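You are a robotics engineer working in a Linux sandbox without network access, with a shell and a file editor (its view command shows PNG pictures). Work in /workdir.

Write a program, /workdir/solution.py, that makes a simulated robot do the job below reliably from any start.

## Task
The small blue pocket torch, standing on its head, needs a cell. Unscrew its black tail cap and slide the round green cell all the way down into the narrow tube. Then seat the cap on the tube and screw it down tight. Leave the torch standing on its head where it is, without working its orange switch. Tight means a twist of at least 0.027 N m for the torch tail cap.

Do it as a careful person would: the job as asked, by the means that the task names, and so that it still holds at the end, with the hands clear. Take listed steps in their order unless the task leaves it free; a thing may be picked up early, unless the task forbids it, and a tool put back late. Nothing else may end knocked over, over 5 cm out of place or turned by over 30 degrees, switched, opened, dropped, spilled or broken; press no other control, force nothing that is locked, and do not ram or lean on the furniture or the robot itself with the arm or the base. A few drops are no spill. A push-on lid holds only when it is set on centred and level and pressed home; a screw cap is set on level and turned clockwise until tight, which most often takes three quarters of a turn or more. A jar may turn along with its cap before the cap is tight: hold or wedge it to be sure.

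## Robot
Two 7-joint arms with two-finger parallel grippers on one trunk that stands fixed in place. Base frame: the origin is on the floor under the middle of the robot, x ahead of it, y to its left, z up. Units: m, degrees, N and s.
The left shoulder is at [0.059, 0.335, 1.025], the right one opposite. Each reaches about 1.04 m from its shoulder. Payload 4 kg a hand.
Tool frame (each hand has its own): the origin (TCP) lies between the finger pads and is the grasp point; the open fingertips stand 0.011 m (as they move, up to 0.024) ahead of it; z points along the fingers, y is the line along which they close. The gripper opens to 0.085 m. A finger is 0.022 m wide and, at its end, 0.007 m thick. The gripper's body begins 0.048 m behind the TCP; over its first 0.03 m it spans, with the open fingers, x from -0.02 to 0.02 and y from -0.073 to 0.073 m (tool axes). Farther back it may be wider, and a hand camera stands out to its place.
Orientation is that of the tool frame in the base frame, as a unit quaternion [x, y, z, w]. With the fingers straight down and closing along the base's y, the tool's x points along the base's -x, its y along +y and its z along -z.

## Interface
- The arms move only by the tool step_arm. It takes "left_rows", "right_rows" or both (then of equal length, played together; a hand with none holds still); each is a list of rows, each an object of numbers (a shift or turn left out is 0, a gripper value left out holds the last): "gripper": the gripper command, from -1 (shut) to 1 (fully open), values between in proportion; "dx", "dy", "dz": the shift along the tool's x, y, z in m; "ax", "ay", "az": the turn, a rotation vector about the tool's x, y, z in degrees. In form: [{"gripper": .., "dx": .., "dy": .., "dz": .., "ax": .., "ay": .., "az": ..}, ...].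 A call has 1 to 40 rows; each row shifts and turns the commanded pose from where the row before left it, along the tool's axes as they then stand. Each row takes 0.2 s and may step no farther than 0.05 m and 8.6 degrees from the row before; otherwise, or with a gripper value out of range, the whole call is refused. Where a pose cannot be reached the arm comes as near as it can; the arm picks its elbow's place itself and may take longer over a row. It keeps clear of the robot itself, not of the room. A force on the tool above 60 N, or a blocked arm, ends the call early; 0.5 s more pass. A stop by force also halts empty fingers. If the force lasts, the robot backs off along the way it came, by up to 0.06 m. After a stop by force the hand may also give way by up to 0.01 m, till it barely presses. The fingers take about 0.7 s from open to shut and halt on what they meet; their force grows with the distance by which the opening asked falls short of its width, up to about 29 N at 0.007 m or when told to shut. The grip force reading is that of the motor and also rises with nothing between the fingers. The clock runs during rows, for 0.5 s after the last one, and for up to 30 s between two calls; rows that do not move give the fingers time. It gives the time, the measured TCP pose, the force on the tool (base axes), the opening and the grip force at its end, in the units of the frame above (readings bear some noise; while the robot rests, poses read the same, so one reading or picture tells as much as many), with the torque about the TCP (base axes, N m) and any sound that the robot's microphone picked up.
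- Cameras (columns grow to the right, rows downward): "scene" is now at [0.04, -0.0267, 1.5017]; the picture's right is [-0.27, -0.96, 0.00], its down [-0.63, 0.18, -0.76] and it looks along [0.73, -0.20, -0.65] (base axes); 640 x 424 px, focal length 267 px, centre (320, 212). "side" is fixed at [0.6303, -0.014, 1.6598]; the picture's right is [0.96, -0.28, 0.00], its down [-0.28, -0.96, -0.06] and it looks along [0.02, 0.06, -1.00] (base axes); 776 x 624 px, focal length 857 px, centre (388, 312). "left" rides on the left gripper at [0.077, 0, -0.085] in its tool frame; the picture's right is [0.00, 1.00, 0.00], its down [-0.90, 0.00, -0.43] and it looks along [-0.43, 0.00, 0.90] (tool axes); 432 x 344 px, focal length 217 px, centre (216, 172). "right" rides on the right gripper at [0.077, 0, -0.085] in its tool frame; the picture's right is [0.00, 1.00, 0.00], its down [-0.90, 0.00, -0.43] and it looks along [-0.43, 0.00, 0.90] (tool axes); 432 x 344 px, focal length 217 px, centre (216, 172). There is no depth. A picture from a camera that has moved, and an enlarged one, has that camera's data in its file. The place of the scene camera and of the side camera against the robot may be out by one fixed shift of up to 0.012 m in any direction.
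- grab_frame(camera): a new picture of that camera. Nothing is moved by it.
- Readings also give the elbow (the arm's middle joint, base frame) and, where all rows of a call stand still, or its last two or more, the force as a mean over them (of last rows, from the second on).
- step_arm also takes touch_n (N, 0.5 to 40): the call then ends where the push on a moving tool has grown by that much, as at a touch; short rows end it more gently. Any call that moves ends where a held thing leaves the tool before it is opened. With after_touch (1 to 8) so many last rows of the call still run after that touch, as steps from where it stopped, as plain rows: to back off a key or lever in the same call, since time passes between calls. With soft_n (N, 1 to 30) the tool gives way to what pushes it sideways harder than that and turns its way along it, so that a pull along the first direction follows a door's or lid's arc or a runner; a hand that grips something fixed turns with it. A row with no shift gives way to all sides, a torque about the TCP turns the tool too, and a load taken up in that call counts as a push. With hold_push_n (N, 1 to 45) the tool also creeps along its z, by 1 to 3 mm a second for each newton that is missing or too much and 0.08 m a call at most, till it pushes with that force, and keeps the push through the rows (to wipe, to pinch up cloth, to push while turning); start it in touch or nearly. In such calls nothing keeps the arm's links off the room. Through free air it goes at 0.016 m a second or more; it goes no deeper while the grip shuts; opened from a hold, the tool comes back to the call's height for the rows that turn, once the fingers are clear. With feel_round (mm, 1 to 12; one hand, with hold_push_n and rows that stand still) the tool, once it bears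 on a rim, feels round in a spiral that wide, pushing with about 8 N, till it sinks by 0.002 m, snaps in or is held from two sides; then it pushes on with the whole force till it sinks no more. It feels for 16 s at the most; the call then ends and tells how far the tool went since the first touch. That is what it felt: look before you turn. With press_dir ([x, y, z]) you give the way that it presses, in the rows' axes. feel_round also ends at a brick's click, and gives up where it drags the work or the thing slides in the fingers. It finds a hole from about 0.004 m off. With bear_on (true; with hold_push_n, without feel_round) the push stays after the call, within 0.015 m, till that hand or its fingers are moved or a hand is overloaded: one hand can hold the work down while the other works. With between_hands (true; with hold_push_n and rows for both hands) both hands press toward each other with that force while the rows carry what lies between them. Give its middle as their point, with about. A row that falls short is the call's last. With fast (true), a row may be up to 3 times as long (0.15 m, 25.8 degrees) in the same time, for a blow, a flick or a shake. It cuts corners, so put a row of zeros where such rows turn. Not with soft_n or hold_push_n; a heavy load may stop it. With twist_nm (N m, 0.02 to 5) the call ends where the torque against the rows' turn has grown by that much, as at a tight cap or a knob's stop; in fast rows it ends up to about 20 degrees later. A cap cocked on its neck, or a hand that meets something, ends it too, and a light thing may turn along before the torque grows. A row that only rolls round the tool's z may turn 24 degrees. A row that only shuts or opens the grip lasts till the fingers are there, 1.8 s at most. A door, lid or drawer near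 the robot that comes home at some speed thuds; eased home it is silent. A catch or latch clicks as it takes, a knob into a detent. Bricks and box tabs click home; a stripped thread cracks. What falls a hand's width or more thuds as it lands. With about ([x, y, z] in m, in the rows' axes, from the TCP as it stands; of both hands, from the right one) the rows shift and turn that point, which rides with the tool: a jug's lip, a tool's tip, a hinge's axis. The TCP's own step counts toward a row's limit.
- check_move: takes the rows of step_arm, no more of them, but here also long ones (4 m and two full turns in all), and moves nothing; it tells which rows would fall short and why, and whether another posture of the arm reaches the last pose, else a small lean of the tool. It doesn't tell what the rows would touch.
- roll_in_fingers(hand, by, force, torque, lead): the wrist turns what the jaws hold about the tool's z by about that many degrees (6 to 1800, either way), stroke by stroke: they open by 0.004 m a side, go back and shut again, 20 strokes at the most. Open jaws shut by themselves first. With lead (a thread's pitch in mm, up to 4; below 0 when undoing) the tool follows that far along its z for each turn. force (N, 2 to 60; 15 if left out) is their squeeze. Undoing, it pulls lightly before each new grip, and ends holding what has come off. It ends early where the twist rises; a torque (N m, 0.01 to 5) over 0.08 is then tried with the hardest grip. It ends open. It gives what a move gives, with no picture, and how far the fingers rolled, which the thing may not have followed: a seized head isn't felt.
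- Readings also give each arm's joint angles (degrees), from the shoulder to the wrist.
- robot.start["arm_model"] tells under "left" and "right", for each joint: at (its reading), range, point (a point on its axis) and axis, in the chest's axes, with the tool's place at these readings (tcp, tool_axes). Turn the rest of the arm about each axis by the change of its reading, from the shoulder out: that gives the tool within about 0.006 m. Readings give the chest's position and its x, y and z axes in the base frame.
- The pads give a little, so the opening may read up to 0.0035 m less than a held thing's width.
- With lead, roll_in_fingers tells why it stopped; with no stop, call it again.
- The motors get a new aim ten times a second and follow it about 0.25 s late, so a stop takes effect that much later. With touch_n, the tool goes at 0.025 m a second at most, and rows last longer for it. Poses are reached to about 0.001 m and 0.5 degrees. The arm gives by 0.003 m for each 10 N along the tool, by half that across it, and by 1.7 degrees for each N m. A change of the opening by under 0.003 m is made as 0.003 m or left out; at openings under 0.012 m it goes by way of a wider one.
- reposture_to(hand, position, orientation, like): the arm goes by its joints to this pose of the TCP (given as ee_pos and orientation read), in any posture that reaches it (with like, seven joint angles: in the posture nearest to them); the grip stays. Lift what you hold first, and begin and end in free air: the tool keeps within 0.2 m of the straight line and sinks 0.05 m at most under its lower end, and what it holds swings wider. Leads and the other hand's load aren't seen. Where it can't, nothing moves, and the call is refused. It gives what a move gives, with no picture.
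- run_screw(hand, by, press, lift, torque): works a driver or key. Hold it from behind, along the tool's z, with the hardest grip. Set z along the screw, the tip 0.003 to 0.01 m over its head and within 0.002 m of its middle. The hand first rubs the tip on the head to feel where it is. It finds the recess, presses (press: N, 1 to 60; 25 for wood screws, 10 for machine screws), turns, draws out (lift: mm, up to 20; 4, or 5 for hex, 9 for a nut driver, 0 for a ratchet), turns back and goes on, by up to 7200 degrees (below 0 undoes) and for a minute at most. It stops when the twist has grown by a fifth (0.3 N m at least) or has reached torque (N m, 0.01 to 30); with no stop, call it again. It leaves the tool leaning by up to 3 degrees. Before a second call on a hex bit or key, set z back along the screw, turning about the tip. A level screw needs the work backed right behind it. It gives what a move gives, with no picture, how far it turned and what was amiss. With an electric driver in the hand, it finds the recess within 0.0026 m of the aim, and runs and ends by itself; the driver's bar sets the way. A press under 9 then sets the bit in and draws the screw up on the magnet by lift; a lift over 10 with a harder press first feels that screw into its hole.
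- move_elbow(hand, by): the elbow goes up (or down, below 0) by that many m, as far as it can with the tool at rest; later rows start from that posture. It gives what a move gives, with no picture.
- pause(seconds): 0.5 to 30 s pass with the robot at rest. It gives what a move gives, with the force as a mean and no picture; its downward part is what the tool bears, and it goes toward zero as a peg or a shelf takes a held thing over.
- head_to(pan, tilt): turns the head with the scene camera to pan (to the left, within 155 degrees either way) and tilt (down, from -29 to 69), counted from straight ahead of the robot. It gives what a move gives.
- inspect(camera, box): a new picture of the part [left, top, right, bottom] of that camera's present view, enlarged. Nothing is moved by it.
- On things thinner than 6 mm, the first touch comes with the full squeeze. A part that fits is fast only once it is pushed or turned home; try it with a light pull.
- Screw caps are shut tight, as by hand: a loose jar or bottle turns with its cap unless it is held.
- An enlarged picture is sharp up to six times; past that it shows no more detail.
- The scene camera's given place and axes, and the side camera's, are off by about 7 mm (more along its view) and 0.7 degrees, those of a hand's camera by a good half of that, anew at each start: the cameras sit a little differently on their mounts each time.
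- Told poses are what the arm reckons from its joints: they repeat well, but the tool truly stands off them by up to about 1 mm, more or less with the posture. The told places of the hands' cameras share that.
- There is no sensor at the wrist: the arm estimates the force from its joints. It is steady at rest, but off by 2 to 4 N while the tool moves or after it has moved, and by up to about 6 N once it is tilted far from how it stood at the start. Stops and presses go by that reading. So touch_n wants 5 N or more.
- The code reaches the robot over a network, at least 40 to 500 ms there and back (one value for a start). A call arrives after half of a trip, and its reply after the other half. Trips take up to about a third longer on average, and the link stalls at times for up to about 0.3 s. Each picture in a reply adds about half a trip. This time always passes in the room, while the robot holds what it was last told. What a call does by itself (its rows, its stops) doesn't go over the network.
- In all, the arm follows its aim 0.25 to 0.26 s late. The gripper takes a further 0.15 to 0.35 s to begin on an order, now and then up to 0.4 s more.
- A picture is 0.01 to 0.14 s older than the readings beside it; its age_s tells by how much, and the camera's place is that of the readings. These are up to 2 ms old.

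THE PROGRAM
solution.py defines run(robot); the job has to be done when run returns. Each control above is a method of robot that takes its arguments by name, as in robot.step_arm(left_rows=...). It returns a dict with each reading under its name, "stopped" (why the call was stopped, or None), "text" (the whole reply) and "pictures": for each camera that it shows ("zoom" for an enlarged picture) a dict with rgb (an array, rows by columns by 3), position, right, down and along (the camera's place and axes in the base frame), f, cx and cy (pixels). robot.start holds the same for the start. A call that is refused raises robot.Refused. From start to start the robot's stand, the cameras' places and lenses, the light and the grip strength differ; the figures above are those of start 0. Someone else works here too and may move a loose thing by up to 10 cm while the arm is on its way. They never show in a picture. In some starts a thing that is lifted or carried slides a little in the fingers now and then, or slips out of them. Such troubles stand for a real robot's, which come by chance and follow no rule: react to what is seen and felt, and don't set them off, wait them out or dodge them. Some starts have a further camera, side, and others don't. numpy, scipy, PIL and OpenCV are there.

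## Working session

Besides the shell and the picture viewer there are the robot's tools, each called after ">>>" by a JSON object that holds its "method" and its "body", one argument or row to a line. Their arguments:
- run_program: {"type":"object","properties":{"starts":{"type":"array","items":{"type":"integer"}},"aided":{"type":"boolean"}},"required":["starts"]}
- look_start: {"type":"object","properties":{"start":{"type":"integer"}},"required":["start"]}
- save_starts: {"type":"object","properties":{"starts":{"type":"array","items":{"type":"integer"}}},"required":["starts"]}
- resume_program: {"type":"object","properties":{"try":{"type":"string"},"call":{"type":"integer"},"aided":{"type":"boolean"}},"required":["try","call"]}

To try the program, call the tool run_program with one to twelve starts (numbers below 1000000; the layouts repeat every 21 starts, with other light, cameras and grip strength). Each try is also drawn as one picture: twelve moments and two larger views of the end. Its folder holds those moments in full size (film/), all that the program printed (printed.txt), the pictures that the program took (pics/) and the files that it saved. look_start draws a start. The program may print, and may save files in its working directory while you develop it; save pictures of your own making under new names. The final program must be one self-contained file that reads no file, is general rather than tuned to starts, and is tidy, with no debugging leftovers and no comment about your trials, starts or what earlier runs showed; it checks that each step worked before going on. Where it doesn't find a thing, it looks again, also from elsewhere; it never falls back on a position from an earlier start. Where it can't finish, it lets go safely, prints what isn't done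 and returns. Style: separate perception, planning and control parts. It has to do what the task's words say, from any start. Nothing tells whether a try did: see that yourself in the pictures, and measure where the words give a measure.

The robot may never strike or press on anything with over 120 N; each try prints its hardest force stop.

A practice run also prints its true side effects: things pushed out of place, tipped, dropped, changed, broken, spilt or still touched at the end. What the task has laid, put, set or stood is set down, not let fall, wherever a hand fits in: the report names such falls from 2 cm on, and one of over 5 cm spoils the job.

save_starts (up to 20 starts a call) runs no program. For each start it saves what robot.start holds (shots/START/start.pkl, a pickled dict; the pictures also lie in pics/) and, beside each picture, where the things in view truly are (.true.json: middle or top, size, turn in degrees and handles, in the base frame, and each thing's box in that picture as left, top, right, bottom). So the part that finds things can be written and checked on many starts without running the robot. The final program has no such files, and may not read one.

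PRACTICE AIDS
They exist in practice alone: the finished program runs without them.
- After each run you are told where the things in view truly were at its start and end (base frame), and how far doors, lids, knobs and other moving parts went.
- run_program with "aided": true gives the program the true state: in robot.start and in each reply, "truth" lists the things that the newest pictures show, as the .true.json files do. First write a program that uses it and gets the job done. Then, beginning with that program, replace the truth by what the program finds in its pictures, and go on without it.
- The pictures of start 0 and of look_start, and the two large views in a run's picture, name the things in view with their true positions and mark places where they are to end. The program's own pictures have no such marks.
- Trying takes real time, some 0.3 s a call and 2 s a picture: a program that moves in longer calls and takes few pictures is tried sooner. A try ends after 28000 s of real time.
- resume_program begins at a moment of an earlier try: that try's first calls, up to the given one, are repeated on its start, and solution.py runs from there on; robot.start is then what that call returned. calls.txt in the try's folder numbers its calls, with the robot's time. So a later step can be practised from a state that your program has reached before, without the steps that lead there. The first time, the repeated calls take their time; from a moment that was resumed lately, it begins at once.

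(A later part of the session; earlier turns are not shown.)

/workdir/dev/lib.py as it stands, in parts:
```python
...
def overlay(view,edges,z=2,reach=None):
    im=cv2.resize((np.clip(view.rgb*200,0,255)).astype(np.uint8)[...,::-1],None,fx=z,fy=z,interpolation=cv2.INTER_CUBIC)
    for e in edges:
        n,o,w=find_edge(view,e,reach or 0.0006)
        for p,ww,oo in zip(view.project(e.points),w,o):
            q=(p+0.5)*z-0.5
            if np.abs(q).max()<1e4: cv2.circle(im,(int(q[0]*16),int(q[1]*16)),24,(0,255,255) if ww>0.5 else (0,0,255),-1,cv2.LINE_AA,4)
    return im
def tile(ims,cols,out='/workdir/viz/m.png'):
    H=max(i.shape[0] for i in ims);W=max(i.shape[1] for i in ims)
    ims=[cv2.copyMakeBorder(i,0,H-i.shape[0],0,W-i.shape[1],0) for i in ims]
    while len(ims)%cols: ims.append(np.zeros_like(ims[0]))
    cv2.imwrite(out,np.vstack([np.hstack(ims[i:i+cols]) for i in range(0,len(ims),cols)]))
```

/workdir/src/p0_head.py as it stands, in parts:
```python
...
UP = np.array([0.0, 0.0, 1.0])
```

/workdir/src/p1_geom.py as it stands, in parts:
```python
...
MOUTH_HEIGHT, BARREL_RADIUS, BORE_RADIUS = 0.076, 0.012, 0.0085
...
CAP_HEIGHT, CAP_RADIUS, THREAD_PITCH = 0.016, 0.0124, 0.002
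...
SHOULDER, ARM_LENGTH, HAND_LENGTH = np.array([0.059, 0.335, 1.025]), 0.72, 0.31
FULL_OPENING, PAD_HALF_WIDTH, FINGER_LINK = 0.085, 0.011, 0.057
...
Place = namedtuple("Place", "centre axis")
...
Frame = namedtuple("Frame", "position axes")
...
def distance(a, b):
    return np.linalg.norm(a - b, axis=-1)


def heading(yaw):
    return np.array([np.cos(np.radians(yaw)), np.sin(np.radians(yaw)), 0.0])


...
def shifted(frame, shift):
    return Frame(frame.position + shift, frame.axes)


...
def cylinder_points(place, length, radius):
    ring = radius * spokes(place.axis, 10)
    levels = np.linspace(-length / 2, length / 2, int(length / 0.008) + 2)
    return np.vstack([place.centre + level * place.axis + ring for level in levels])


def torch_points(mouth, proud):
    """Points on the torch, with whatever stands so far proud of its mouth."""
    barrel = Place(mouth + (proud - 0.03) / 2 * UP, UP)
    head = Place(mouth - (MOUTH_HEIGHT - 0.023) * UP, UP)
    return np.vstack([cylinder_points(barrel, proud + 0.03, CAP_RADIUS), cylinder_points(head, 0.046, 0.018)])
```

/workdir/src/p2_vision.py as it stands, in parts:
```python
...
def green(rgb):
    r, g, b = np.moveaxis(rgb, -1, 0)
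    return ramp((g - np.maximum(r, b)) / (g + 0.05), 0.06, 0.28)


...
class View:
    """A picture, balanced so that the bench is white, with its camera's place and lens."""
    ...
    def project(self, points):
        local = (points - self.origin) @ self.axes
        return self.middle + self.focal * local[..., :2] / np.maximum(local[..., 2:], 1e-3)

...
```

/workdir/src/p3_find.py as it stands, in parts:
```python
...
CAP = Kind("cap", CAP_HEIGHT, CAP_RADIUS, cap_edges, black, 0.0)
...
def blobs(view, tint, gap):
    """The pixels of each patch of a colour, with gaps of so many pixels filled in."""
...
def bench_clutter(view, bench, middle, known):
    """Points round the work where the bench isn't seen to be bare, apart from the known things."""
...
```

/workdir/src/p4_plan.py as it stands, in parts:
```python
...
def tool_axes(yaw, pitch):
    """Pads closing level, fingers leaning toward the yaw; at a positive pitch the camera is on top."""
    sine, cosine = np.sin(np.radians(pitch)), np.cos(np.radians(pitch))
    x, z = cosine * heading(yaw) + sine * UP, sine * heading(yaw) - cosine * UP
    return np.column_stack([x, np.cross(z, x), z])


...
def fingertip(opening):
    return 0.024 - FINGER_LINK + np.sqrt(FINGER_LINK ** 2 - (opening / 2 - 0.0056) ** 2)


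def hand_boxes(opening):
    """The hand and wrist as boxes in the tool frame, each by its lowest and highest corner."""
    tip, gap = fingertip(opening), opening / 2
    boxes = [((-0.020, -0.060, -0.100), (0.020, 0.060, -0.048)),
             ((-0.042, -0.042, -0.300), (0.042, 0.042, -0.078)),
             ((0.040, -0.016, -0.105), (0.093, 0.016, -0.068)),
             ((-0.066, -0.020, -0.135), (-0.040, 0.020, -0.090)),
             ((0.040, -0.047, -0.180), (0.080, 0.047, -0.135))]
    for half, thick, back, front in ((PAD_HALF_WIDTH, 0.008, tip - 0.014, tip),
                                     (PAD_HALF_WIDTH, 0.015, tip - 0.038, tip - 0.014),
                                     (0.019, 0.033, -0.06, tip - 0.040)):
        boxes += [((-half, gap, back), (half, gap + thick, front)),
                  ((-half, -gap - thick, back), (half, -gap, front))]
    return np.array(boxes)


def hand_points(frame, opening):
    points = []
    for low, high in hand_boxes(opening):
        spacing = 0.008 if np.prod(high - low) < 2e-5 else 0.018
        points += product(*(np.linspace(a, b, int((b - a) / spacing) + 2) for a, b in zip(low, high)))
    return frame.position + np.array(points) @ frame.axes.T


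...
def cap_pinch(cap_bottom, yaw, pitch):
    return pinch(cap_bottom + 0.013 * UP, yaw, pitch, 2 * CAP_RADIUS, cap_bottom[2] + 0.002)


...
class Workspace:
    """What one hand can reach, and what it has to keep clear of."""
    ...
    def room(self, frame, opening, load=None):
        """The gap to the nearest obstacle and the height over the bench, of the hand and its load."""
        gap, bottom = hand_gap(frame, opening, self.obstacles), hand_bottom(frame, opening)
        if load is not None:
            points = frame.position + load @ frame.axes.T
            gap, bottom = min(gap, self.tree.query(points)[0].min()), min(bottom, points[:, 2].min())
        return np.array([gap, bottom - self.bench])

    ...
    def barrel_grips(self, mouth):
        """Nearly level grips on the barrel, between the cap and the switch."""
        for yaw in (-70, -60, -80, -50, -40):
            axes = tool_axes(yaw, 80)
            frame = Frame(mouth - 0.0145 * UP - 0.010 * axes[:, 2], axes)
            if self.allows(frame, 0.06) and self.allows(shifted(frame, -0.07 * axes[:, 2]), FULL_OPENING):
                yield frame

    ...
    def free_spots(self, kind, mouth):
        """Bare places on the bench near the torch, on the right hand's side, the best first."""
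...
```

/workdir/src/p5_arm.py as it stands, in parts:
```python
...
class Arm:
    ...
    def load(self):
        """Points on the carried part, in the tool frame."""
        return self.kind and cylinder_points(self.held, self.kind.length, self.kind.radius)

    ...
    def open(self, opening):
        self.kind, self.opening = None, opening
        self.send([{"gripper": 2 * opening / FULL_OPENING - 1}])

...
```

View /workdir/viz/m.png

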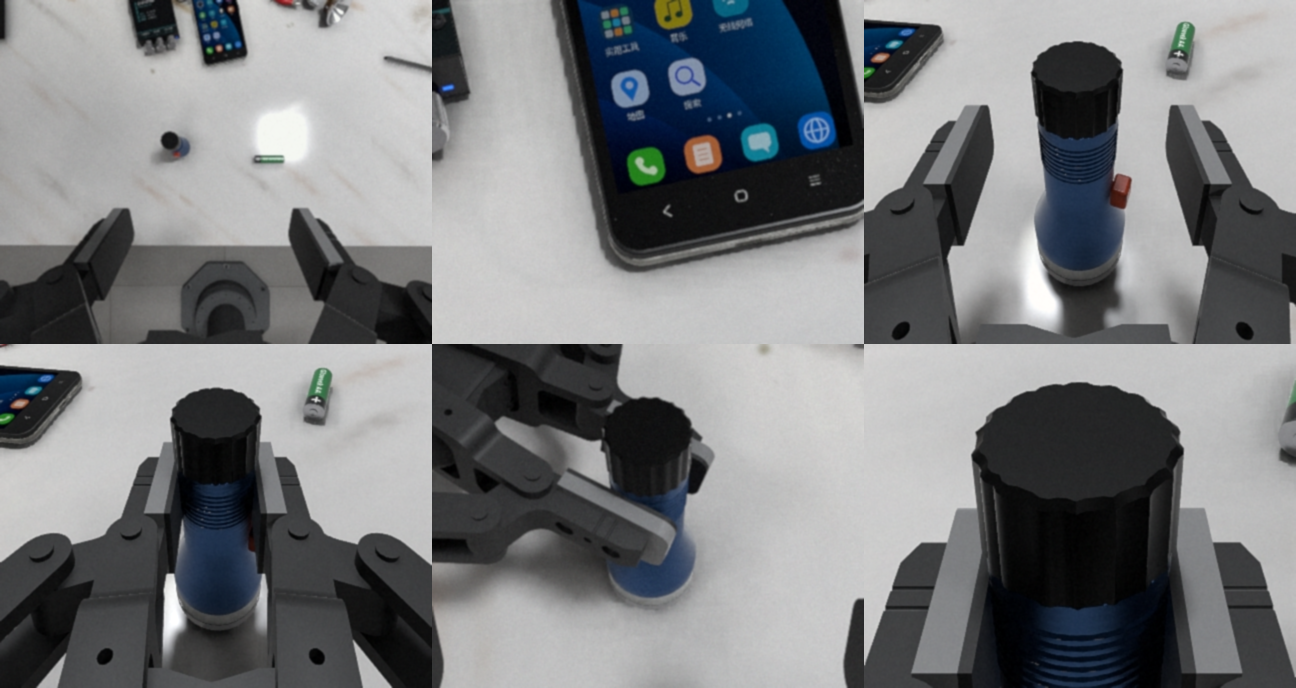

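```bash
cd /workdir; for f in e3 e4 e6 e7 e8 e9 e10; do echo "== $f"; cat dev/$f.py | head -60; done | cut -c1-260 | head -170
```

```text
== e3
def brief(D,tag):
    L=D.last; c=truth(L,'torch tail cap'); t=truth(L,'pocket torch')
    print(f"[{tag}] t={L['time']} {L['stopped']} R {L['right_ee_pos']} F {L['right_ft_force']} Tz {L['right_wrist_torque'][2]} w {L['right_width']} | L {L['left_ee_pos']} F {L['left_ft_force']} | cap {c and (c['centre'],c['yaw'],c['tilt'])} torch {t and (t['ce
def run(robot):
    D=Dev(robot); A=np.array([0.7293,0.0997,0.845])
    for k in range(12):
        P,R=D.pose('right'); D.go('right',P+[0,0,0.003]); D.pause(0.6); brief(D,f'pull{k}')
        c=truth(D.last,'torch tail cap'); t=truth(D.last,'pocket torch')
        if abs(D.last['right_ft_force'][2])<2.0 and k>1: 
            D.go('right',P+[0,0,0.006]); D.pause(0.6); brief(D,f'pull more{k}')
            if abs(D.last['right_ft_force'][2])<2.5: break
        D.go('right',P)
        D.grip('right',opening(0.034)); turn(D,'right',A,-70,per=8); brief(D,'back')
        D.grip('right',-1); brief(D,'shut'); turn(D,'right',A,70,lead=0.002,per=7); brief(D,'turned')
    P,R=D.pose('right'); D.go('right',P+[0,0,0.03],step=0.005,touch_n=8); brief(D,'lift')
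    p=D.grab('left','d_left'); D.zoom('left',p,A,70,'d_leftzoom')
    p=D.grab('right','d_right'); 
    D.pause(1); brief(D,'end')
== e4
def run(robot):
    D=Dev(robot); Lh=Hand(D,'left'); Rh=Hand(D,'right')
    T=np.array(truth(robot.start,'pocket torch')['centre']); C=np.array(truth(robot.start,'rechargeable cell')['centre'])
    R=aim(-70,80); G=np.array([T[0],T[1],0.8195])-0.010*R[:,2]
    Lh.go(G-0.10*R[:,2]+[0,0,0.12],R); Lh.go(G-0.06*R[:,2],R,still=3); Lh.err()
    Lh.go(G,R,step=0.015,grip=opening(0.05),still=3); Lh.err()
    Lh.grip(-1); Lh.err()
    P,R=cap_pose(T,0.838,10,30); A=np.array([T[0],T[1],0.844])
    Rh.go(P+[0,0,0.08],R,grip=opening(0.04)); Rh.go(P+[0,0,0.02],R,still=3); Rh.err(); Rh.go(P,R,step=0.01,still=2); Rh.err()
    D.grab('left','a_left')
    for k in range(6):
        if k: Rh.grip(opening(0.034)); Rh.turn(A,-65,per=8); Rh.err()
        Rh.grip(-1); Rh.turn(A,65,lead=0.002); brief(D,f'undo{k}')
    Rh.go(Rh.P+[0,0,0.003],still=2); brief(D,'pull')
    Rh.go(Rh.P+[0,0,0.02],step=0.007); brief(D,'lifted')
    Q=np.array([T[0]-0.06,T[1]-0.07,0.76]); P,R=cap_pose(Q,0.762,40,30)
    Rh.go(P+[0,0,0.10],R); Rh.go(P+[0,0,0.006],R,still=2); Rh.err(); brief(D,'low')
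    Rh.go(P-[0,0,0.006],step=0.002,touch_n=5); brief(D,'touch'); Rh.grip(opening(0.045)); brief(D,'open'); Rh.err()
    Rh.go(Rh.P+[0,0,0.06],still=3); Rh.err(); Rh.sync()
    p=D.grab('right','b_right'); D.zoom('right',p,Q,40,'b_rightzoom')
    R=aim(90,55); corner=R@np.array([-0.011,0,0.0235]); P=np.array([C[0],C[1]-0.025+0.006,0.7615])-corner
    Rh.go(P+[0,0,0.10],R,grip=opening(0.036)); Rh.go(P+[0,0,0.02],R,still=2)
    p=D.grab('right','c_right')
    Rh.go(P,step=0.005,still=2); Rh.err(); brief(D,'at cell'); Rh.grip(-1); brief(D,'cell gripped')
    tip=R.T@(C+[0,0.025,0]-P); axis=R.T@np.array([0,1,0]); print('tip',tip)
    Rh.go(P+[0,0,0.05],step=0.01); brief(D,'cell up')
    p=D.grab('right','d_right'); D.zoom('right',p,Rh.P+Rh.R@(tip-0.02*axis),60,'d_rightzoom')
    R2=aim(20,35,False); print(R2@axis); M=np.array([T[0],T[1],0.836])
    Rh.go(Rh.P+[0,0,0.04]); Rh.go(M+[0,-0.07,0.02]-R2@tip,R2); Rh.go(M+[0,0,0.02]-R2@tip); Rh.go(M+[0,0,0.005]-R2@tip,step=0.008,still=2); Rh.err(); brief(D,'over')
    p=D.grab('right','e_right'); D.zoom('right',p,M+[0,0,0.012],50,'e_rightzoom')
    p=D.grab('left','e_left'); D.zoom('left',p,M+[0,0,0.012],60,'e_leftzoom')
    Rh.go(M-[0,0,0.045]-R2@tip,step=0.003,touch_n=6); brief(D,'in'); print('depth',M-(Rh.P+Rh.R@tip))
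    p=D.grab('left','f_left'); D.zoom('left',p,M+[0,0,0.012],60,'f_leftzoom')
    Rh.grip(opening(0.03)); brief(D,'released'); Rh.go(Rh.P+[0,0,0.04],still=2); Rh.sync(); brief(D,'up')
    p=D.grab('left','g_left'); D.zoom('left',p,M,40,'g_leftzoom')
    Qc=np.array(truth(D.last,'torch tail cap')['centre']) if truth(D.last,'torch tail cap') else Q
    P,R=cap_pose(Qc,0.762,40,30)
    Rh.go(P+[0,0,0.14],R,grip=opening(0.04)); Rh.go(P+[0,0,0.02]); Rh.go(P,step=0.007,still=2); Rh.grip(-1); brief(D,'cap gripped')
    Rh.go(P+[0,0,0.10],step=0.02); P,R=cap_pose(T,0.838,75,30); Rh.go(P+[0,0,0.024],R); Rh.go(P+[0,0,0.008],step=0.008,still=2); brief(D,'cap over'); Rh.err()
    p=D.grab('left','h_left'); D.zoom('left',p,M+[0,0,0.012],50,'h_leftzoom')
    D.pause(0.5)
== e6
def run(robot):
    D=Dev(robot); Rh=Hand(D,'right')
    C=np.array(truth(robot.start,'rechargeable cell')['centre']); T=np.array(truth(robot.start,'pocket torch')['centre'])
    R=aim(90,0); corner=R@np.array([0,0,0.0235])
    P=np.array([C[0],C[1],0.761])-corner
    Rh.go(P+[0,0,0.10],R,grip=opening(0.036))
    Rh.go(P+[0,0,0.02],R,still=2); Rh.go(P,step=0.005,still=2); Rh.grip(-1)
    R2=aim(20,35,False); M=np.array([T[0],T[1],0.836]); tip=np.array([0.0187,0,0.0564])
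    Rh.go(P+[0,0,0.05],step=0.01); Rh.go(Rh.P+[0,0,0.04]); P1,R1=Rh.P,Rh.R
    for k in range(8):
        P,R=(M+[0,-0.07,0.02]-R2@tip,R2) if k%2==0 else (P1,R1)
        st=Rh.go(P,R); e=truth(D.last,'rechargeable cell'); p,r=D.pose('right')
        print('MOVE',k,D.last['time'],D.last['right_width'],e and (np.round(r.T@(np.array(e['centre'])-p)*1000,1),e['tilt']))
        if st or D.last['right_width']<0.005: break
== e7
def b2(D,tag):
    L=D.last; c=truth(L,'torch tail cap'); t=truth(L,'pocket torch')
    print(f"[{tag}] z {L['right_ee_pos'][2]} F {L['right_ft_force']} Tz {L['right_wrist_torque'][2]} | L {L['left_ft_force']} Tz {L['left_wrist_torque'][2]} | cap {c and (c['centre'][2],c['yaw'])} torch {t and t['yaw']}", [l[:60] for l in L['text'].split('\n')
def run(robot):
    D=Dev(robot); Rh=Hand(D,'right'); A=np.array([0.7298,0.0998,0.845])
    Rh.go(Rh.P+[-0.0008,0.0005,0],still=2)
    Rh.go(Rh.P-[0,0,0.012],step=0.001,touch_n=5); D.pause(0.6); b2(D,'rest'); Rh.sync()
    P0,R0=Rh.P.copy(),Rh.R.copy()
    for k in range(5):
        if k:
            Rh.grip(opening(0.034)); Rh.go(P0-[0,0,0.00035*k],R0,turn=8); Rh.grip(-1)
        st,got=Rh.turn(A,-62,per=5,twist_nm=0.2); b2(D,f'stroke{k} {got:.1f}')
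    for k in range(2):
        Rh.grip(opening(0.034)); Rh.go(P0-[0,0,0.0017],R0,turn=8); Rh.grip(-1); b2(D,'regrip')
        for j in range(11):
            st,got=Rh.turn(A,-6,per=3); b2(D,f'{got:.1f}')
    D.pause(0.5)
== e8
def run(robot):
    D=Dev(robot); Lh=Hand(D,'left'); Rh=Hand(D,'right')
    T=np.array(truth(robot.start,'pocket torch')['centre'])
    R=aim(-70,80); G=np.array([T[0],T[1],0.8195])-0.010*R[:,2]
    Lh.go(G-0.10*R[:,2]+[0,0,0.12],R); Lh.go(G-0.06*R[:,2],R,still=1)
    t=truth(D.last,'pocket torch')
    if np.linalg.norm(np.array(t['centre'])-T)>0.003: print('TORCH MOVED',t); return
    Lh.go(G,R,step=0.015,grip=opening(0.05),still=1); Lh.grip(-1)
    P,R=cap_pose(T,0.838,0,30); A=np.array([T[0],T[1],0.844])
    rows=[mkrow(Rh.P,Rh.R,P+[0,0,0.08],R)]; r=robot.check_move(right_rows=rows); print(r['text'],list(r))
    rows=[mkrow(Rh.P,Rh.R,P+[0,0,0.08],aim(60,30))]; r=robot.check_move(right_rows=rows); print(r['text'],list(r))
    rows=[mkrow(Rh.P,Rh.R,P+[0,0,0.08],aim(60,0))]; r=robot.check_move(right_rows=rows); print(r['text'],list(r))
    Rh.go(P+[-0.05,-0.05,0.10],aim(70,30))
    Rh.go(P+[0,0,0.08],R,grip=opening(0.04)); Rh.go(P+[0,0,0.02],R,still=1); Rh.go(P,R,step=0.01,still=1)
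    for k in range(5):
        if k: Rh.grip(opening(0.034)); Rh.go(P+[0,0,0.0004*k],R,turn=8.4)
        Rh.grip(-1); Rh.turn(A,76,per=8.4)
    Q=np.array([T[0]-0.03,T[1]-0.07,0.76]); P1,R1=Rh.P+[0,0,0.012],Rh.R
    P,R=cap_pose(Q,0.762,76,30)
    way=[(P1,R1),(P+[0,0,0.088],R),(P+[0,0,0.005],R),(P+[0,0,0.088],R)]
    for k in range(24):
        st=Rh.go(*way[k%4],step=0.015); e=truth(D.last,'torch tail cap'); p,r=D.pose('right')
        if k<2 or st or D.last['right_width']<0.01 or k==23 or e['tilt']>1: print('MOVE',k,D.last['time'],D.last['right_width'],np.round(r.T@(np.array(e['centre'])-p)*1000,1),e['tilt'],e['centre'])
        if st or D.last['right_width']<0.01: break
    D.pause(2); print(truth(D.last,'torch tail cap'))
    Rh.go(Rh.P+[0,0,0.05]); c=np.array(truth(D.last,'torch tail cap')['centre'])
    if c[2]>0.7 and D.last['right_width']<0.01:
        R=aim(60,35); Rh.go(c+[0,0,0.16]-0.03*R[:,2],R,grip=1)
        p=D.grab('right','a_right'); D.zoom('right',p,c,30,'a_zoom')
== e9
def b2(D,tag):
    L=D.last; c=truth(L,'torch tail cap'); t=truth(L,'pocket torch'); R=D.pose('right')[1]
    print(f"[{tag}] z {L['right_ee_pos'][2]} F {L['right_ft_force']} T7 {np.dot(L['right_wrist_torque'],R[:,2]):.2f} w {L['right_width']} cap {c and (c['centre'],c['yaw'],c['tilt'])} torch {t and t['yaw']}", [l[:60] for l in L['text'].split('\n') if not l.star
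def run(robot):
    D=Dev(robot); Rh=Hand(D,'right'); A=np.array([0.7298,0.0998,0.845])
    Rh.go(Rh.P+[-0.0008,0.0005,0],still=2)
    P0,R0=Rh.P.copy(),Rh.R.copy(); fw=np.array([np.cos(np.radians(75)),np.sin(np.radians(75)),0]); cc=A+[0,0,0.007]
    for off,tilt in [(0,0),(1.5,0),(0,4),(-2.5,0),(0,-8),(3.5,0),(0,12)]:
        print('=== off',off,'tilt',tilt)
        Q=Rot.from_rotvec(R0[:,1]*np.radians(tilt)).as_matrix()
        Rh.go(cc+Q@(P0-cc)+fw*off/1000+[0,0,0.002],Q@R0,still=2); b2(D,'over')
        Rh.go(Rh.P-[0,0,0.014],step=0.001,touch_n=5); D.pause(0.6); b2(D,'touch'); Rh.sync()
        Rh.grip(opening(0.034)); b2(D,'open')
        D.grab('left',f'o{off}_{tilt}')
        Rh.go(P0-[0,0,0.0062],R0,still=1); Rh.grip(-1); b2(D,'regrip')
        Rh.turn(A,-60,per=6); b2(D,'turned')
        Rh.go(Rh.P+[0,0,0.003],still=2); b2(D,'pull')
        Rh.go(Rh.P-[0,0,0.003]); Rh.turn(A,66,per=6); Rh.go(Rh.P+[0,0,0.006],step=0.002,still=1); b2(D,'off')
        Rh.go(P0,R0)
        if D.last['right_width']<0.01: break
== e10
def view(H,X,az,tilt,dist,name,half):
    R=aim(az,tilt); al=R@np.array([-0.43,0,0.9028]); P=X-al*dist-R@np.array([0.077,0,-0.085])
    H.go(P,R,still=2); p=H.D.r.grab_frame(camera=H.h)['pictures'][H.h] if half is None else None
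    if half is None: H.D.keep(name,p,{}); return
    r=H.D.r.inspect(camera=H.h,box=[216-half,172-half,216+half,172+half]); H.D.keep(name,r['pictures']['zoom'],r)
def fingers(H,name):
    r=H.D.r.inspect(camera=H.h,box=[106,140,326,300]); H.D.keep(name,r['pictures']['zoom'],r)
def run(robot):
    D=Dev(robot); Lh=Hand(D,'left'); Rh=Hand(D,'right')
    T=np.array(truth(robot.start,'pocket torch')['centre']); C=np.array(truth(robot.start,'rechargeable cell')['centre']); X=T+[0,0,0.008]
    D.last=robot.head_to(pan=3,tilt=46); D.grab('scene','scene')
    r=robot.inspect(camera='scene',box=[200,132,440,292]); D.keep('scenezoom',r['pictures']['zoom'],r)
    home=(Rh.P,Rh.R)
    Rh.go(Rh.P+[0.02,0,0],aim(80,10))
    view(Rh,(T+C)/2,30,30,0.36,'survey',None); fingers(Rh,'f_right')
    view(Rh,C,80,40,0.2,'cell0',40)
    for k,(az,t) in enumerate([(80,40),(20,28),(-30,45),(20,70),(85,75)]): view(Rh,X,az,t,0.22,f'right{k}',55)
    Rh.go(Rh.P+[-0.1,-0.1,0.15],aim(60,30))
    Lh.go(Lh.P+[0.02,0,0],aim(-80,10))
    for k,(az,t) in enumerate([(-20,30),(-90,40),(-10,70),(-70,80),(-70,95)]):
        view(Lh,X,az,t,0.22,f'left{k}',55)
        if k==3: fingers(Lh,'f_left')
    print(truth(D.last,'pocket torch'))
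```

```bash
cd /workdir; for r in 012_start3 013_start3 016_start3; do echo == $r; cut -c1-330 runs/$r/printed.txt | tail -22; done
```

```text
== 012_start3
[stroke0 -17.4] z 0.8664 F [1.3, 0.2, 2.1] Tz -0.12 | L F [1.3, 0.2, 1.3] Tz -0.29 | cap ([0.73, 0.099, 0.846], -79.0, 0) torch -90.0 ['stopped in row 6 (right hand): the torque grew by the amount']
[regrip] z 0.8663 F [1.4, -1.3, 2.6] Tz 0.0 | L F [1.5, 0.6, 0.7] Tz -0.38 | cap ([0.73, 0.1, 0.846], -79.0, 0) torch -90.0 []
   STOP stopped in row 10 (right hand): the torque grew by the amount asked; the commanded pose is now the measured one
[stroke1 -32.7] z 0.8662 F [2.4, -1.7, 1.1] Tz 0.07 | L F [0.7, 1.2, 1.6] Tz -0.21 | cap ([0.73, 0.1, 0.846], -111.0, 0) torch -90.0 ['stopped in row 10 (right hand): the torque grew by the amoun']
[regrip] z 0.8656 F [1.6, 1.2, 1.9] Tz -0.07 | L F [1.6, 1.6, 1.3] Tz -0.34 | cap ([0.73, 0.1, 0.846], -111.0, 0) torch -90.0 []
   STOP stopped in row 7 (right hand): the torque grew by the amount asked; the commanded pose is now the measured one
[stroke2 -20.8] z 0.8654 F [1.2, -1.0, 2.0] Tz -0.04 | L F [0.5, 1.9, 0.0] Tz -0.2 | cap ([0.73, 0.1, 0.846], -132.0, 0) torch -90.0 ['stopped in row 7 (right hand): the torque grew by the amount']
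[regrip] z 0.8659 F [2.8, -0.8, 2.4] Tz 0.04 | L F [-0.3, 0.3, 0.0] Tz -0.17 | cap ([0.73, 0.1, 0.846], -132.0, 0) torch -90.0 []
   STOP stopped in row 10 (right hand): the torque grew by the amount asked; the commanded pose is now the measured one
[stroke3 -32.1] z 0.8654 F [1.1, -0.1, 1.9] Tz -0.03 | L F [0.6, 0.2, -0.5] Tz -0.19 | cap ([0.73, 0.1, 0.846], -164.0, 0) torch -90.0 ['stopped in row 10 (right hand): the torque grew by the amoun']
[regrip] z 0.8649 F [1.2, -2.2, 1.5] Tz -0.02 | L F [-0.2, 0.7, 0.4] Tz -0.14 | cap ([0.73, 0.1, 0.846], -164.0, 0) torch -90.0 []
   STOP stopped in row 9 (right hand): the torque grew by the amount asked; the commanded pose is now the measured one
[stroke4 -27.7] z 0.8648 F [0.8, -2.6, 2.4] Tz -0.01 | L F [0.8, 1.6, 0.1] Tz -0.18 | cap ([0.73, 0.1, 0.846], 168.0, 0) torch -90.0 ['stopped in row 9 (right hand): the torque grew by the amount']
[regrip] z 0.865 F [0.3, -2.0, 1.7] Tz -0.06 | L F [-1.2, 0.1, -0.2] Tz 0.03 | cap ([0.73, 0.1, 0.846], 168.0, 0) torch -90.0 []
   STOP stopped in row 5 (right hand): the torque grew by the amount asked; the commanded pose is now the measured one
[stroke5 -12.0] z 0.8647 F [1.8, -1.1, 1.7] Tz -0.04 | L F [-0.5, -1.3, 1.5] Tz 0.2 | cap ([0.73, 0.1, 0.846], 156.0, 0) torch -90.0 ['stopped in row 5 (right hand): the torque grew by the amount']
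[regrip] z 0.8646 F [1.1, -1.3, 3.5] Tz -0.07 | L F [-0.7, -0.4, 1.6] Tz 0.0 | cap ([0.73, 0.1, 0.846], 156.0, 0) torch -90.0 []
   STOP stopped in row 7 (right hand): the torque grew by the amount asked; the commanded pose is now the measured one
[stroke6 -19.1] z 0.8645 F [1.1, -2.6, 2.0] Tz 0.05 | L F [0.6, 1.2, 0.5] Tz -0.3 | cap ([0.73, 0.1, 0.845], 137.0, 0) torch -90.0 ['stopped in row 7 (right hand): the torque grew by the amount']
[regrip] z 0.8644 F [2.0, -1.8, 2.3] Tz -0.05 | L F [0.6, 1.1, 0.4] Tz -0.37 | cap ([0.73, 0.101, 0.845], 137.0, 0) torch -90.0 []
   STOP stopped in row 3 (right hand): the torque grew by the amount asked; the commanded pose is now the measured one
[stroke7 -2.6] z 0.8644 F [1.5, -1.7, 1.6] Tz -0.04 | L F [-0.9, 2.4, 0.5] Tz -0.18 | cap ([0.73, 0.101, 0.845], 135.0, 0) torch -90.0 ['stopped in row 3 (right hand): the torque grew by the amount']
== 013_start3
[-6.3] z 0.8658 F [2.7, -0.9, 1.1] Tz 0.11 | L [2.9, -0.1, 1.6] Tz -0.3 | cap (0.845, 25.0) torch -90.0 []
[-6.3] z 0.8657 F [2.4, -2.4, 1.5] Tz 0.14 | L [3.6, 0.1, 0.7] Tz -0.44 | cap (0.845, 19.0) torch -90.0 []
[-6.3] z 0.8654 F [1.6, -1.1, 1.3] Tz 0.06 | L [3.4, -0.1, -0.1] Tz -0.34 | cap (0.845, 13.0) torch -90.0 []
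[-6.1] z 0.8653 F [0.1, -0.5, 0.6] Tz 0.08 | L [4.6, 0.8, 0.5] Tz -0.44 | cap (0.845, 7.0) torch -90.0 []
[-6.3] z 0.8655 F [-0.6, -1.9, 0.5] Tz 0.04 | L [4.9, 0.8, 1.1] Tz -0.38 | cap (0.845, 1.0) torch -90.0 []
[-6.0] z 0.8654 F [0.4, -0.8, 1.2] Tz 0.01 | L [5.4, 1.1, 0.9] Tz -0.32 | cap (0.845, -5.0) torch -90.0 []
[-6.4] z 0.8655 F [0.4, 0.3, 0.7] Tz 0.05 | L [3.7, 0.1, 0.7] Tz -0.08 | cap (0.845, -11.0) torch -90.0 []
[-5.9] z 0.8654 F [0.0, 0.0, -0.1] Tz -0.04 | L [4.0, 0.1, 0.2] Tz -0.03 | cap (0.845, -17.0) torch -90.0 []
[-5.9] z 0.8653 F [1.0, -0.9, 0.9] Tz 0.04 | L [3.0, 0.0, 0.9] Tz -0.25 | cap (0.845, -23.0) torch -90.0 []
[-6.2] z 0.8652 F [0.6, 0.8, 0.0] Tz -0.13 | L [1.4, 0.7, 2.0] Tz 0.0 | cap (0.845, -29.0) torch -90.0 []
[regrip] z 0.8653 F [0.6, -1.7, 2.8] Tz -0.06 | L [0.6, 1.5, 2.2] Tz -0.24 | cap (0.845, -29.0) torch -90.0 []
[-5.9] z 0.8653 F [1.1, -0.7, 2.0] Tz 0.0 | L [0.4, 1.1, 1.1] Tz -0.22 | cap (0.845, -35.0) torch -90.0 []
[-6.0] z 0.8652 F [2.5, 0.5, 1.8] Tz 0.07 | L [-0.1, 1.2, 0.8] Tz -0.19 | cap (0.844, -41.0) torch -90.0 []
[-5.9] z 0.8651 F [3.2, -1.0, 2.4] Tz 0.13 | L [0.1, 1.4, 0.8] Tz -0.2 | cap (0.844, -47.0) torch -91.0 []
[-6.0] z 0.8651 F [4.1, -0.8, 0.1] Tz 0.29 | L [0.1, 1.3, 0.8] Tz -0.21 | cap (0.844, -53.0) torch -91.0 []
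[-6.2] z 0.8651 F [1.8, -0.3, 0.8] Tz 0.0 | L [-0.3, 2.0, 1.2] Tz -0.18 | cap (0.844, -59.0) torch -91.0 []
[-5.7] z 0.8655 F [1.1, 1.4, 0.2] Tz 0.04 | L [2.8, 0.8, 1.6] Tz -0.59 | cap (0.845, -65.0) torch -93.0 []
[-5.7] z 0.8651 F [1.9, 1.2, 1.0] Tz 0.18 | L [2.0, 0.3, 2.6] Tz -0.42 | cap (0.845, -71.0) torch -99.0 []
[-5.6] z 0.8651 F [-0.2, 0.2, 0.6] Tz 0.15 | L [3.6, 1.7, 1.2] Tz -0.5 | cap (0.844, -76.0) torch -104.0 []
[-5.4] z 0.8653 F [-1.0, 1.0, 0.1] Tz 0.29 | L [4.8, -0.1, 2.4] Tz -0.83 | cap (0.845, -78.0) torch -106.0 []
[-5.3] z 0.8653 F [-0.7, 2.2, 0.2] Tz 0.28 | L [5.0, -0.2, 1.7] Tz -0.71 | cap (0.845, -79.0) torch -107.0 []
[-5.4] z 0.8654 F [0.3, 0.2, 1.4] Tz 0.27 | L [2.9, -1.1, 1.8] Tz -0.6 | cap (0.845, -79.0) torch -107.0 []
== 016_start3
[regrip] z 0.8653 F [0.8, -0.5, 2.5] T7 0.29 w 0.0247 cap ([0.73, 0.1, 0.846], -72.0, 1) torch -92.0 []
[turned] z 0.8648 F [0.4, -0.6, 1.3] T7 -0.03 w 0.0247 cap ([0.73, 0.099, 0.846], -132.0, 1) torch -92.0 []
[pull] z 0.8661 F [0.2, -0.7, -3.0] T7 0.00 w 0.0247 cap ([0.73, 0.099, 0.847], -132.0, 1) torch -92.0 []
[off] z 0.8703 F [0.8, -1.6, 1.6] T7 0.19 w 0.0247 cap ([0.73, 0.099, 0.851], -66.0, 1) torch -92.0 []
=== off 3.5 tilt 0
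[over] z 0.8732 F [2.5, -3.1, 2.0] T7 0.32 w 0.0247 cap ([0.731, 0.103, 0.854], -72.0, 1) torch -92.0 []
   STOP stopped in row 11 (right hand): the force on the tool changed by as much as was asked; the commanded pose now lies on the row's line, as far along as the tool got
[touch] z 0.8674 F [2.1, -2.4, 3.4] T7 0.22 w 0.0247 cap ([0.731, 0.103, 0.849], -72.0, 1) torch -92.0 []
[open] z 0.8674 F [2.0, -2.4, 3.2] T7 0.23 w 0.0334 cap ([0.734, 0.108, 0.845], -69.0, 24) torch -92.0 []
[regrip] z 0.8656 F [2.5, -1.4, 1.6] T7 0.19 w 0.0247 cap ([0.732, 0.109, 0.845], -68.0, 31) torch -92.0 []
[turned] z 0.8657 F [2.6, 0.2, 0.5] T7 0.11 w 0.0247 cap ([0.739, 0.102, 0.845], -128.0, 30) torch -92.0 []
[pull] z 0.8686 F [2.5, 0.2, -0.5] T7 0.24 w 0.0247 cap ([0.739, 0.102, 0.848], -128.0, 30) torch -92.0 []
[off] z 0.8715 F [3.0, -2.2, 1.5] T7 0.25 w 0.0247 cap ([0.732, 0.109, 0.851], -62.0, 30) torch -92.0 []
=== off 0 tilt 12
[over] z 0.8716 F [2.5, -0.5, 2.3] T7 0.29 w 0.0247 cap ([0.732, 0.109, 0.854], -71.0, 18) torch -92.0 []
   STOP stopped in row 14 (right hand): the force on the tool changed by as much as was asked; the commanded pose now lies on the row's line, as far along as the tool got
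[touch] z 0.8637 F [2.5, -0.2, 3.0] T7 0.13 w 0.0247 cap ([0.732, 0.109, 0.846], -71.0, 18) torch -92.0 []
[open] z 0.8636 F [2.3, -0.1, 1.8] T7 0.17 w 0.0346 cap ([0.732, 0.109, 0.845], -66.0, 29) torch -92.0 []
[regrip] z 0.8654 F [1.5, -1.1, 1.8] T7 0.09 w 0.0247 cap ([0.732, 0.108, 0.845], -64.0, 30) torch -92.0 []
[turned] z 0.866 F [1.3, -1.6, 0.8] T7 0.07 w 0.0247 cap ([0.738, 0.102, 0.846], -124.0, 30) torch -92.0 []
[pull] z 0.8681 F [1.3, -1.3, -0.1] T7 0.26 w 0.0247 cap ([0.738, 0.102, 0.848], -124.0, 30) torch -92.0 []
[off] z 0.8718 F [2.1, -0.7, 0.3] T7 0.29 w 0.0247 cap ([0.731, 0.108, 0.851], -58.0, 30) torch -92.0 []
```

```bash
cd /workdir/dev; ls ../runs/010_start0/pics ../runs/011_start3/pics ../runs/009_start0/pics | grep -v json | tr '\n' ' '; python - <<'E'
import cv2,numpy as np,glob
ims=[]
for f in ['../shots/0/pics/000_side.png','../runs/018_start3/pics/000_side.png','../runs/018_start3/pics/000_scene.png']:
    im=cv2.imread(f); print(f,im is not None and im.shape)
    if im is not None: ims.append(im)
from lib import tile
tile(ims[:2],2)
E
```

```text
../runs/009_start0/pics: 000_left.png 000_right.png 000_scene.png 000_side.png 002_right.png  ../runs/010_start0/pics: 000_left.png 000_right.png 000_scene.png 000_side.png  ../runs/011_start3/pics: 000_left.png 000_right.png 000_scene.png 000_side.png 010_left.png 050_right.png 051_zoom.png 055_right.png 060_right.png 061_zoom.png 067_right.png 068_zoom.png 069_left.png 070_zoom.png 073_left.png 074_zoom.png 077_left.png 078_zoom.png 088_left.png 089_zoom.png ../shots/0/pics/000_side.png (624, 776, 3)
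../runs/018_start3/pics/000_side.png (624, 776, 3)
../runs/018_start3/pics/000_scene.png (424, 640, 3)
```

View /workdir/viz/m.png

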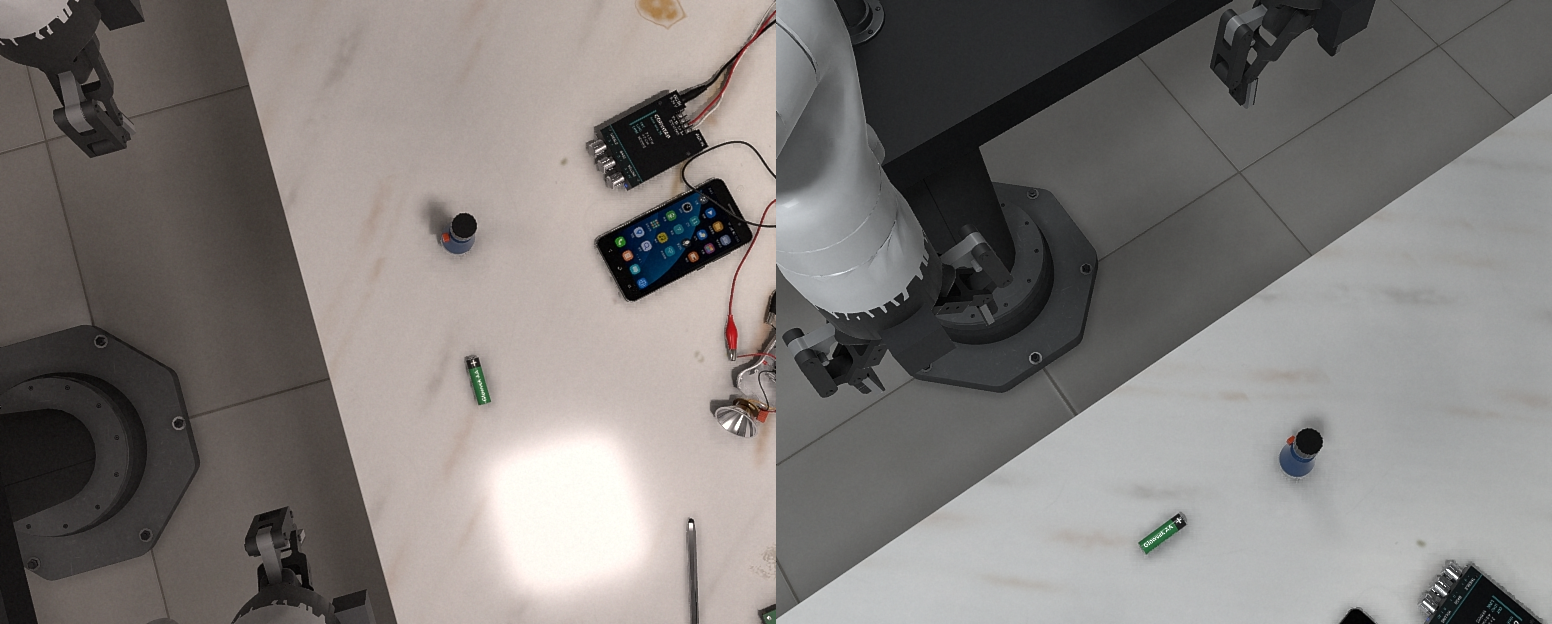

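```bash
cd /workdir; python - <<'E'
import re
s=open('src/p4_plan.py').read()
old=s[s.index("def hand_boxes"):s.index("def hand_points")]
new='''def hand_boxes(opening):
    """The hand and wrist as boxes in the tool frame, each by its lowest and highest corner."""
    tip, gap = fingertip(opening), opening / 2
    knuckles = 0.056 + 0.4 * gap
    boxes = [((-0.020, -knuckles, -0.078), (0.020, knuckles, -0.048)),
             ((-0.040, -0.040, -0.300), (0.040, 0.040, -0.078)),
             ((0.040, -0.014, -0.105), (0.085, 0.014, -0.078)),
             ((-0.066, -0.020, -0.135), (-0.040, 0.020, -0.090)),
             ((0.040, -0.047, -0.180), (0.080, 0.047, -0.135))]
    for half, inner, outer, back, front in ((PAD_HALF_WIDTH, 0.0, 0.008, 0.014, 0.0),
                                            (PAD_HALF_WIDTH, 0.0, 0.015, 0.040, 0.014),
                                            (0.0135, 0.0, 0.033, 0.075, 0.040),
                                            (0.0195, 0.002, 0.013, 0.075, 0.042)):
        boxes += [((-half, gap + inner, tip - back), (half, gap + outer, tip - front)),
                  ((-half, -gap - outer, tip - back), (half, -gap - inner, tip - front))]
    return np.array(boxes)


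'''
open('src/p4_plan.py','w').write(s.replace(old,new))
E
cd dev; cat > d1.py <<'E'
from lib import *
m=np.array([0.73,0.1,0.836])
for ly,lp_,dz in ((-70,80,0.0145),(-70,80,0.0165),(-78,80,0.0155),(-85,80,0.0155),(-78,84,0.0155)):
  ax=tool_axes(ly,lp_); F=Frame(m-dz*UP-0.010*ax[:,2],ax)
  pts=hand_points(F,0.024); print(ly,lp_,dz,round(distance(F.position-HAND_LENGTH*F.axes[:,2],SHOULDER),3))
  W=Workspace(-1,m[2]-MOUTH_HEIGHT,pts,np.zeros((0,3)))
  for pitch in (30,38):
    print('  ',pitch,[f"{yaw}:{min(W.room(shifted(cap_pinch(m,yaw,pitch),h*UP),0.036)[0] for h in (0,0.012,0.024,.035))*1000:.1f}" for yaw in range(-20,91,10)])
E
python d1.py
```

```text
-70 80 0.0145 0.586
   30 ['-20:0.0', '-10:0.0', '0:0.0', '10:0.8', '20:2.8', '30:2.0', '40:0.3', '50:2.0', '60:1.8', '70:0.9', '80:3.0', '90:4.1']
   38 ['-20:0.0', '-10:0.0', '0:0.0', '10:1.7', '20:4.4', '30:1.8', '40:0.7', '50:1.6', '60:1.8', '70:1.9', '80:4.3', '90:5.2']
-70 80 0.0165 0.586
   30 ['-20:0.0', '-10:0.0', '0:0.0', '10:2.4', '20:4.6', '30:2.9', '40:1.5', '50:2.3', '60:1.8', '70:2.5', '80:4.6', '90:5.8']
   38 ['-20:0.0', '-10:0.0', '0:0.0', '10:3.3', '20:6.0', '30:3.0', '40:1.9', '50:2.3', '60:1.9', '70:3.4', '80:5.4', '90:7.2']
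-78 80 0.0155 0.628
   30 ['-20:0.0', '-10:0.0', '0:1.3', '10:3.3', '20:3.2', '30:0.8', '40:2.2', '50:2.0', '60:1.4', '70:3.4', '80:4.6', '90:6.8']
   38 ['-20:0.0', '-10:0.0', '0:2.1', '10:4.7', '20:3.1', '30:1.7', '40:1.9', '50:2.0', '60:2.2', '70:4.7', '80:6.2', '90:6.5']
-85 80 0.0155 0.665
   30 ['-20:0.0', '-10:1.4', '0:2.6', '10:4.4', '20:1.4', '30:1.7', '40:2.1', '50:1.3', '60:2.7', '70:4.2', '80:6.0', '90:7.4']
   38 ['-20:0.0', '-10:1.7', '0:3.8', '10:4.1', '20:1.4', '30:1.1', '40:2.1', '50:1.7', '60:4.0', '70:5.6', '80:6.4', '90:7.5']
-78 84 0.0155 0.633
   30 ['-20:0.0', '-10:3.5', '0:3.4', '10:4.8', '20:4.3', '30:2.5', '40:3.7', '50:3.3', '60:3.8', '70:5.6', '80:6.8', '90:7.5']
   38 ['-20:0.0', '-10:3.5', '0:3.9', '10:6.0', '20:4.4', '30:3.0', '40:3.7', '50:3.4', '60:4.6', '70:6.2', '80:6.6', '90:7.0']
```

```bash
cd /workdir; sed -i 's/for yaw in (-70, -60, -80, -50, -40):/for yaw in (-76, -68, -84, -60, -50):/; s/axes = tool_axes(yaw, 80)/axes = tool_axes(yaw, 86)/; s/mouth - 0.0145 \* UP - 0.010 \* axes/mouth - 0.015 * UP - 0.012 * axes/' src/p4_plan.py; cat >> dev/lib.py <<'E'

def V(run,n):
    d=pickle.load(open(f'/workdir/runs/{run}/v{n:03d}.pkl','rb')); p=dict(d['pic']); p['rgb']=cv2.imdecode(d['png'],1); v=View(p,d['origin'],d['axes']); v.d=d; return v
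def fits(run): return pickle.load(open(f'/workdir/runs/{run}/fits.pkl','rb'))
E
cd dev; cat > d2.py <<'E'
from lib import *
v=V('018_start3',5)
m=v.d['mouth']; bench=m[2]-MOUTH_HEIGHT
for b in blobs(v,green,5): print(len(b),b.mean(0))
g=green(v.rgb)[150:170,250:290]; print((g*9).astype(int))
mid=m+[-0.04,-0.06,-MOUTH_HEIGHT]
cl=bench_clutter(v,bench,mid,np.vstack([torch_points(m,CAP_HEIGHT),cylinder_points(Place(np.array([.71,-.05,.767]),heading(-90)),.05,.007)]))
im=overlay(v,[],2)
for p in v.project(cl): cv2.circle(im,(int(p[0]*2),int(p[1]*2)),2,(0,0,255),-1)
W=Workspace(-1,bench,torch_points(m,CAP_HEIGHT),cl)
for i,p in enumerate(v.project(np.array([np.r_[s[:2],bench] for s in W.free_spots(CAP,m)]))): cv2.putText(im,str(i),(int(p[0]*2),int(p[1]*2)),0,0.4,(255,0,0))
tile([im],1)
E
python d2.py
```

```text
68 [209.25  50.99]
[[0 0 0 0 0 0 0 0 0 0 0 0 0 0 0 0 0 0 0 0 0 0 0 0 0 0 0 0 0 0 0 0 0 0 0 0 0 0 0 0]
 [0 0 0 0 0 0 0 0 0 0 0 0 0 0 0 0 0 0 0 0 0 0 0 0 0 0 0 0 0 0 0 0 0 0 0 0 0 0 0 0]
 [0 0 0 0 0 0 0 0 0 0 0 0 0 0 0 0 0 0 0 0 0 0 0 0 0 0 0 0 0 0 0 0 0 0 0 0 0 0 0 0]
 [0 0 0 0 0 0 0 0 0 0 0 0 0 0 0 0 0 0 0 0 0 0 0 0 0 0 0 0 0 0 0 0 0 0 0 0 0 0 0 0]
 [0 0 0 0 0 0 0 0 0 0 0 0 0 0 0 0 0 0 0 0 0 0 0 0 0 0 0 0 0 0 0 0 0 0 0 0 0 0 0 0]
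 [0 0 0 0 0 0 0 0 0 0 0 0 0 0 0 0 0 0 0 0 0 0 0 0 0 0 0 0 0 0 0 0 0 0 0 0 0 0 0 0]
 [0 0 0 0 0 0 0 0 0 0 0 1 2 2 2 2 2 2 2 2 2 2 2 2 2 2 2 2 2 1 1 1 0 0 0 0 0 0 0 0]
 [0 0 0 0 0 0 0 0 0 0 0 1 2 2 2 1 1 1 1 2 2 2 2 2 1 1 1 1 1 1 1 1 0 0 0 0 0 0 0 0]
 [0 0 0 0 0 0 0 0 0 0 0 1 1 1 1 1 1 1 1 1 1 1 1 1 1 1 1 1 0 1 1 0 0 0 0 0 0 0 0 0]
 [0 0 0 0 0 0 0 0 0 0 0 2 2 2 2 2 2 2 2 2 2 2 2 2 2 2 2 2 2 1 2 1 0 0 0 0 0 0 0 0]
 [0 0 0 0 0 0 0 0 0 0 1 4 5 5 4 4 4 5 5 5 4 5 5 5 4 4 5 4 4 4 4 3 2 0 0 0 0 0 0 0]
 [0 0 0 0 0 0 0 0 0 0 3 5 6 6 6 6 6 6 6 6 6 6 6 6 6 6 6 6 5 5 5 4 3 0 0 0 0 0 0 0]
 [0 0 0 0 0 0 0 0 0 0 1 2 3 4 4 4 4 3 3 3 3 3 3 3 3 3 3 3 3 3 3 2 1 0 0 0 0 0 0 0]
 [0 0 0 0 0 0 0 0 0 0 0 0 0 0 0 0 0 0 0 0 0 0 0 0 0 0 0 0 0 0 0 0 0 0 0 0 0 0 0 0]
 [0 0 0 0 0 0 0 0 0 0 0 0 0 0 0 0 0 0 0 0 0 0 0 0 0 0 0 0 0 0 0 0 0 0 0 0 0 0 0 0]
 [0 0 0 0 0 0 0 0 0 0 0 0 0 0 0 0 0 0 0 0 0 0 0 0 0 0 0 0 0 0 0 0 0 0 0 0 0 0 0 0]
 [0 0 0 0 0 0 0 0 0 0 0 0 0 0 0 0 0 0 0 0 0 0 0 0 0 0 0 0 0 0 0 0 0 0 0 0 0 0 0 0]
 [0 0 0 0 0 0 0 0 0 0 0 0 0 0 0 0 0 0 0 0 0 0 0 0 0 0 0 0 0 0 0 0 0 0 0 0 0 0 0 0]
 [0 0 0 0 0 0 0 0 0 0 0 0 0 0 0 0 0 0 0 0 0 0 0 0 0 0 0 0 0 0 0 0 0 0 0 0 0 0 0 0]
 [0 0 0 0 0 0 0 0 0 0 0 0 0 0 0 0 0 0 0 0 0 0 0 0 0 0 0 0 0 0 0 0 0 0 0 0 0 0 0 0]]
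```

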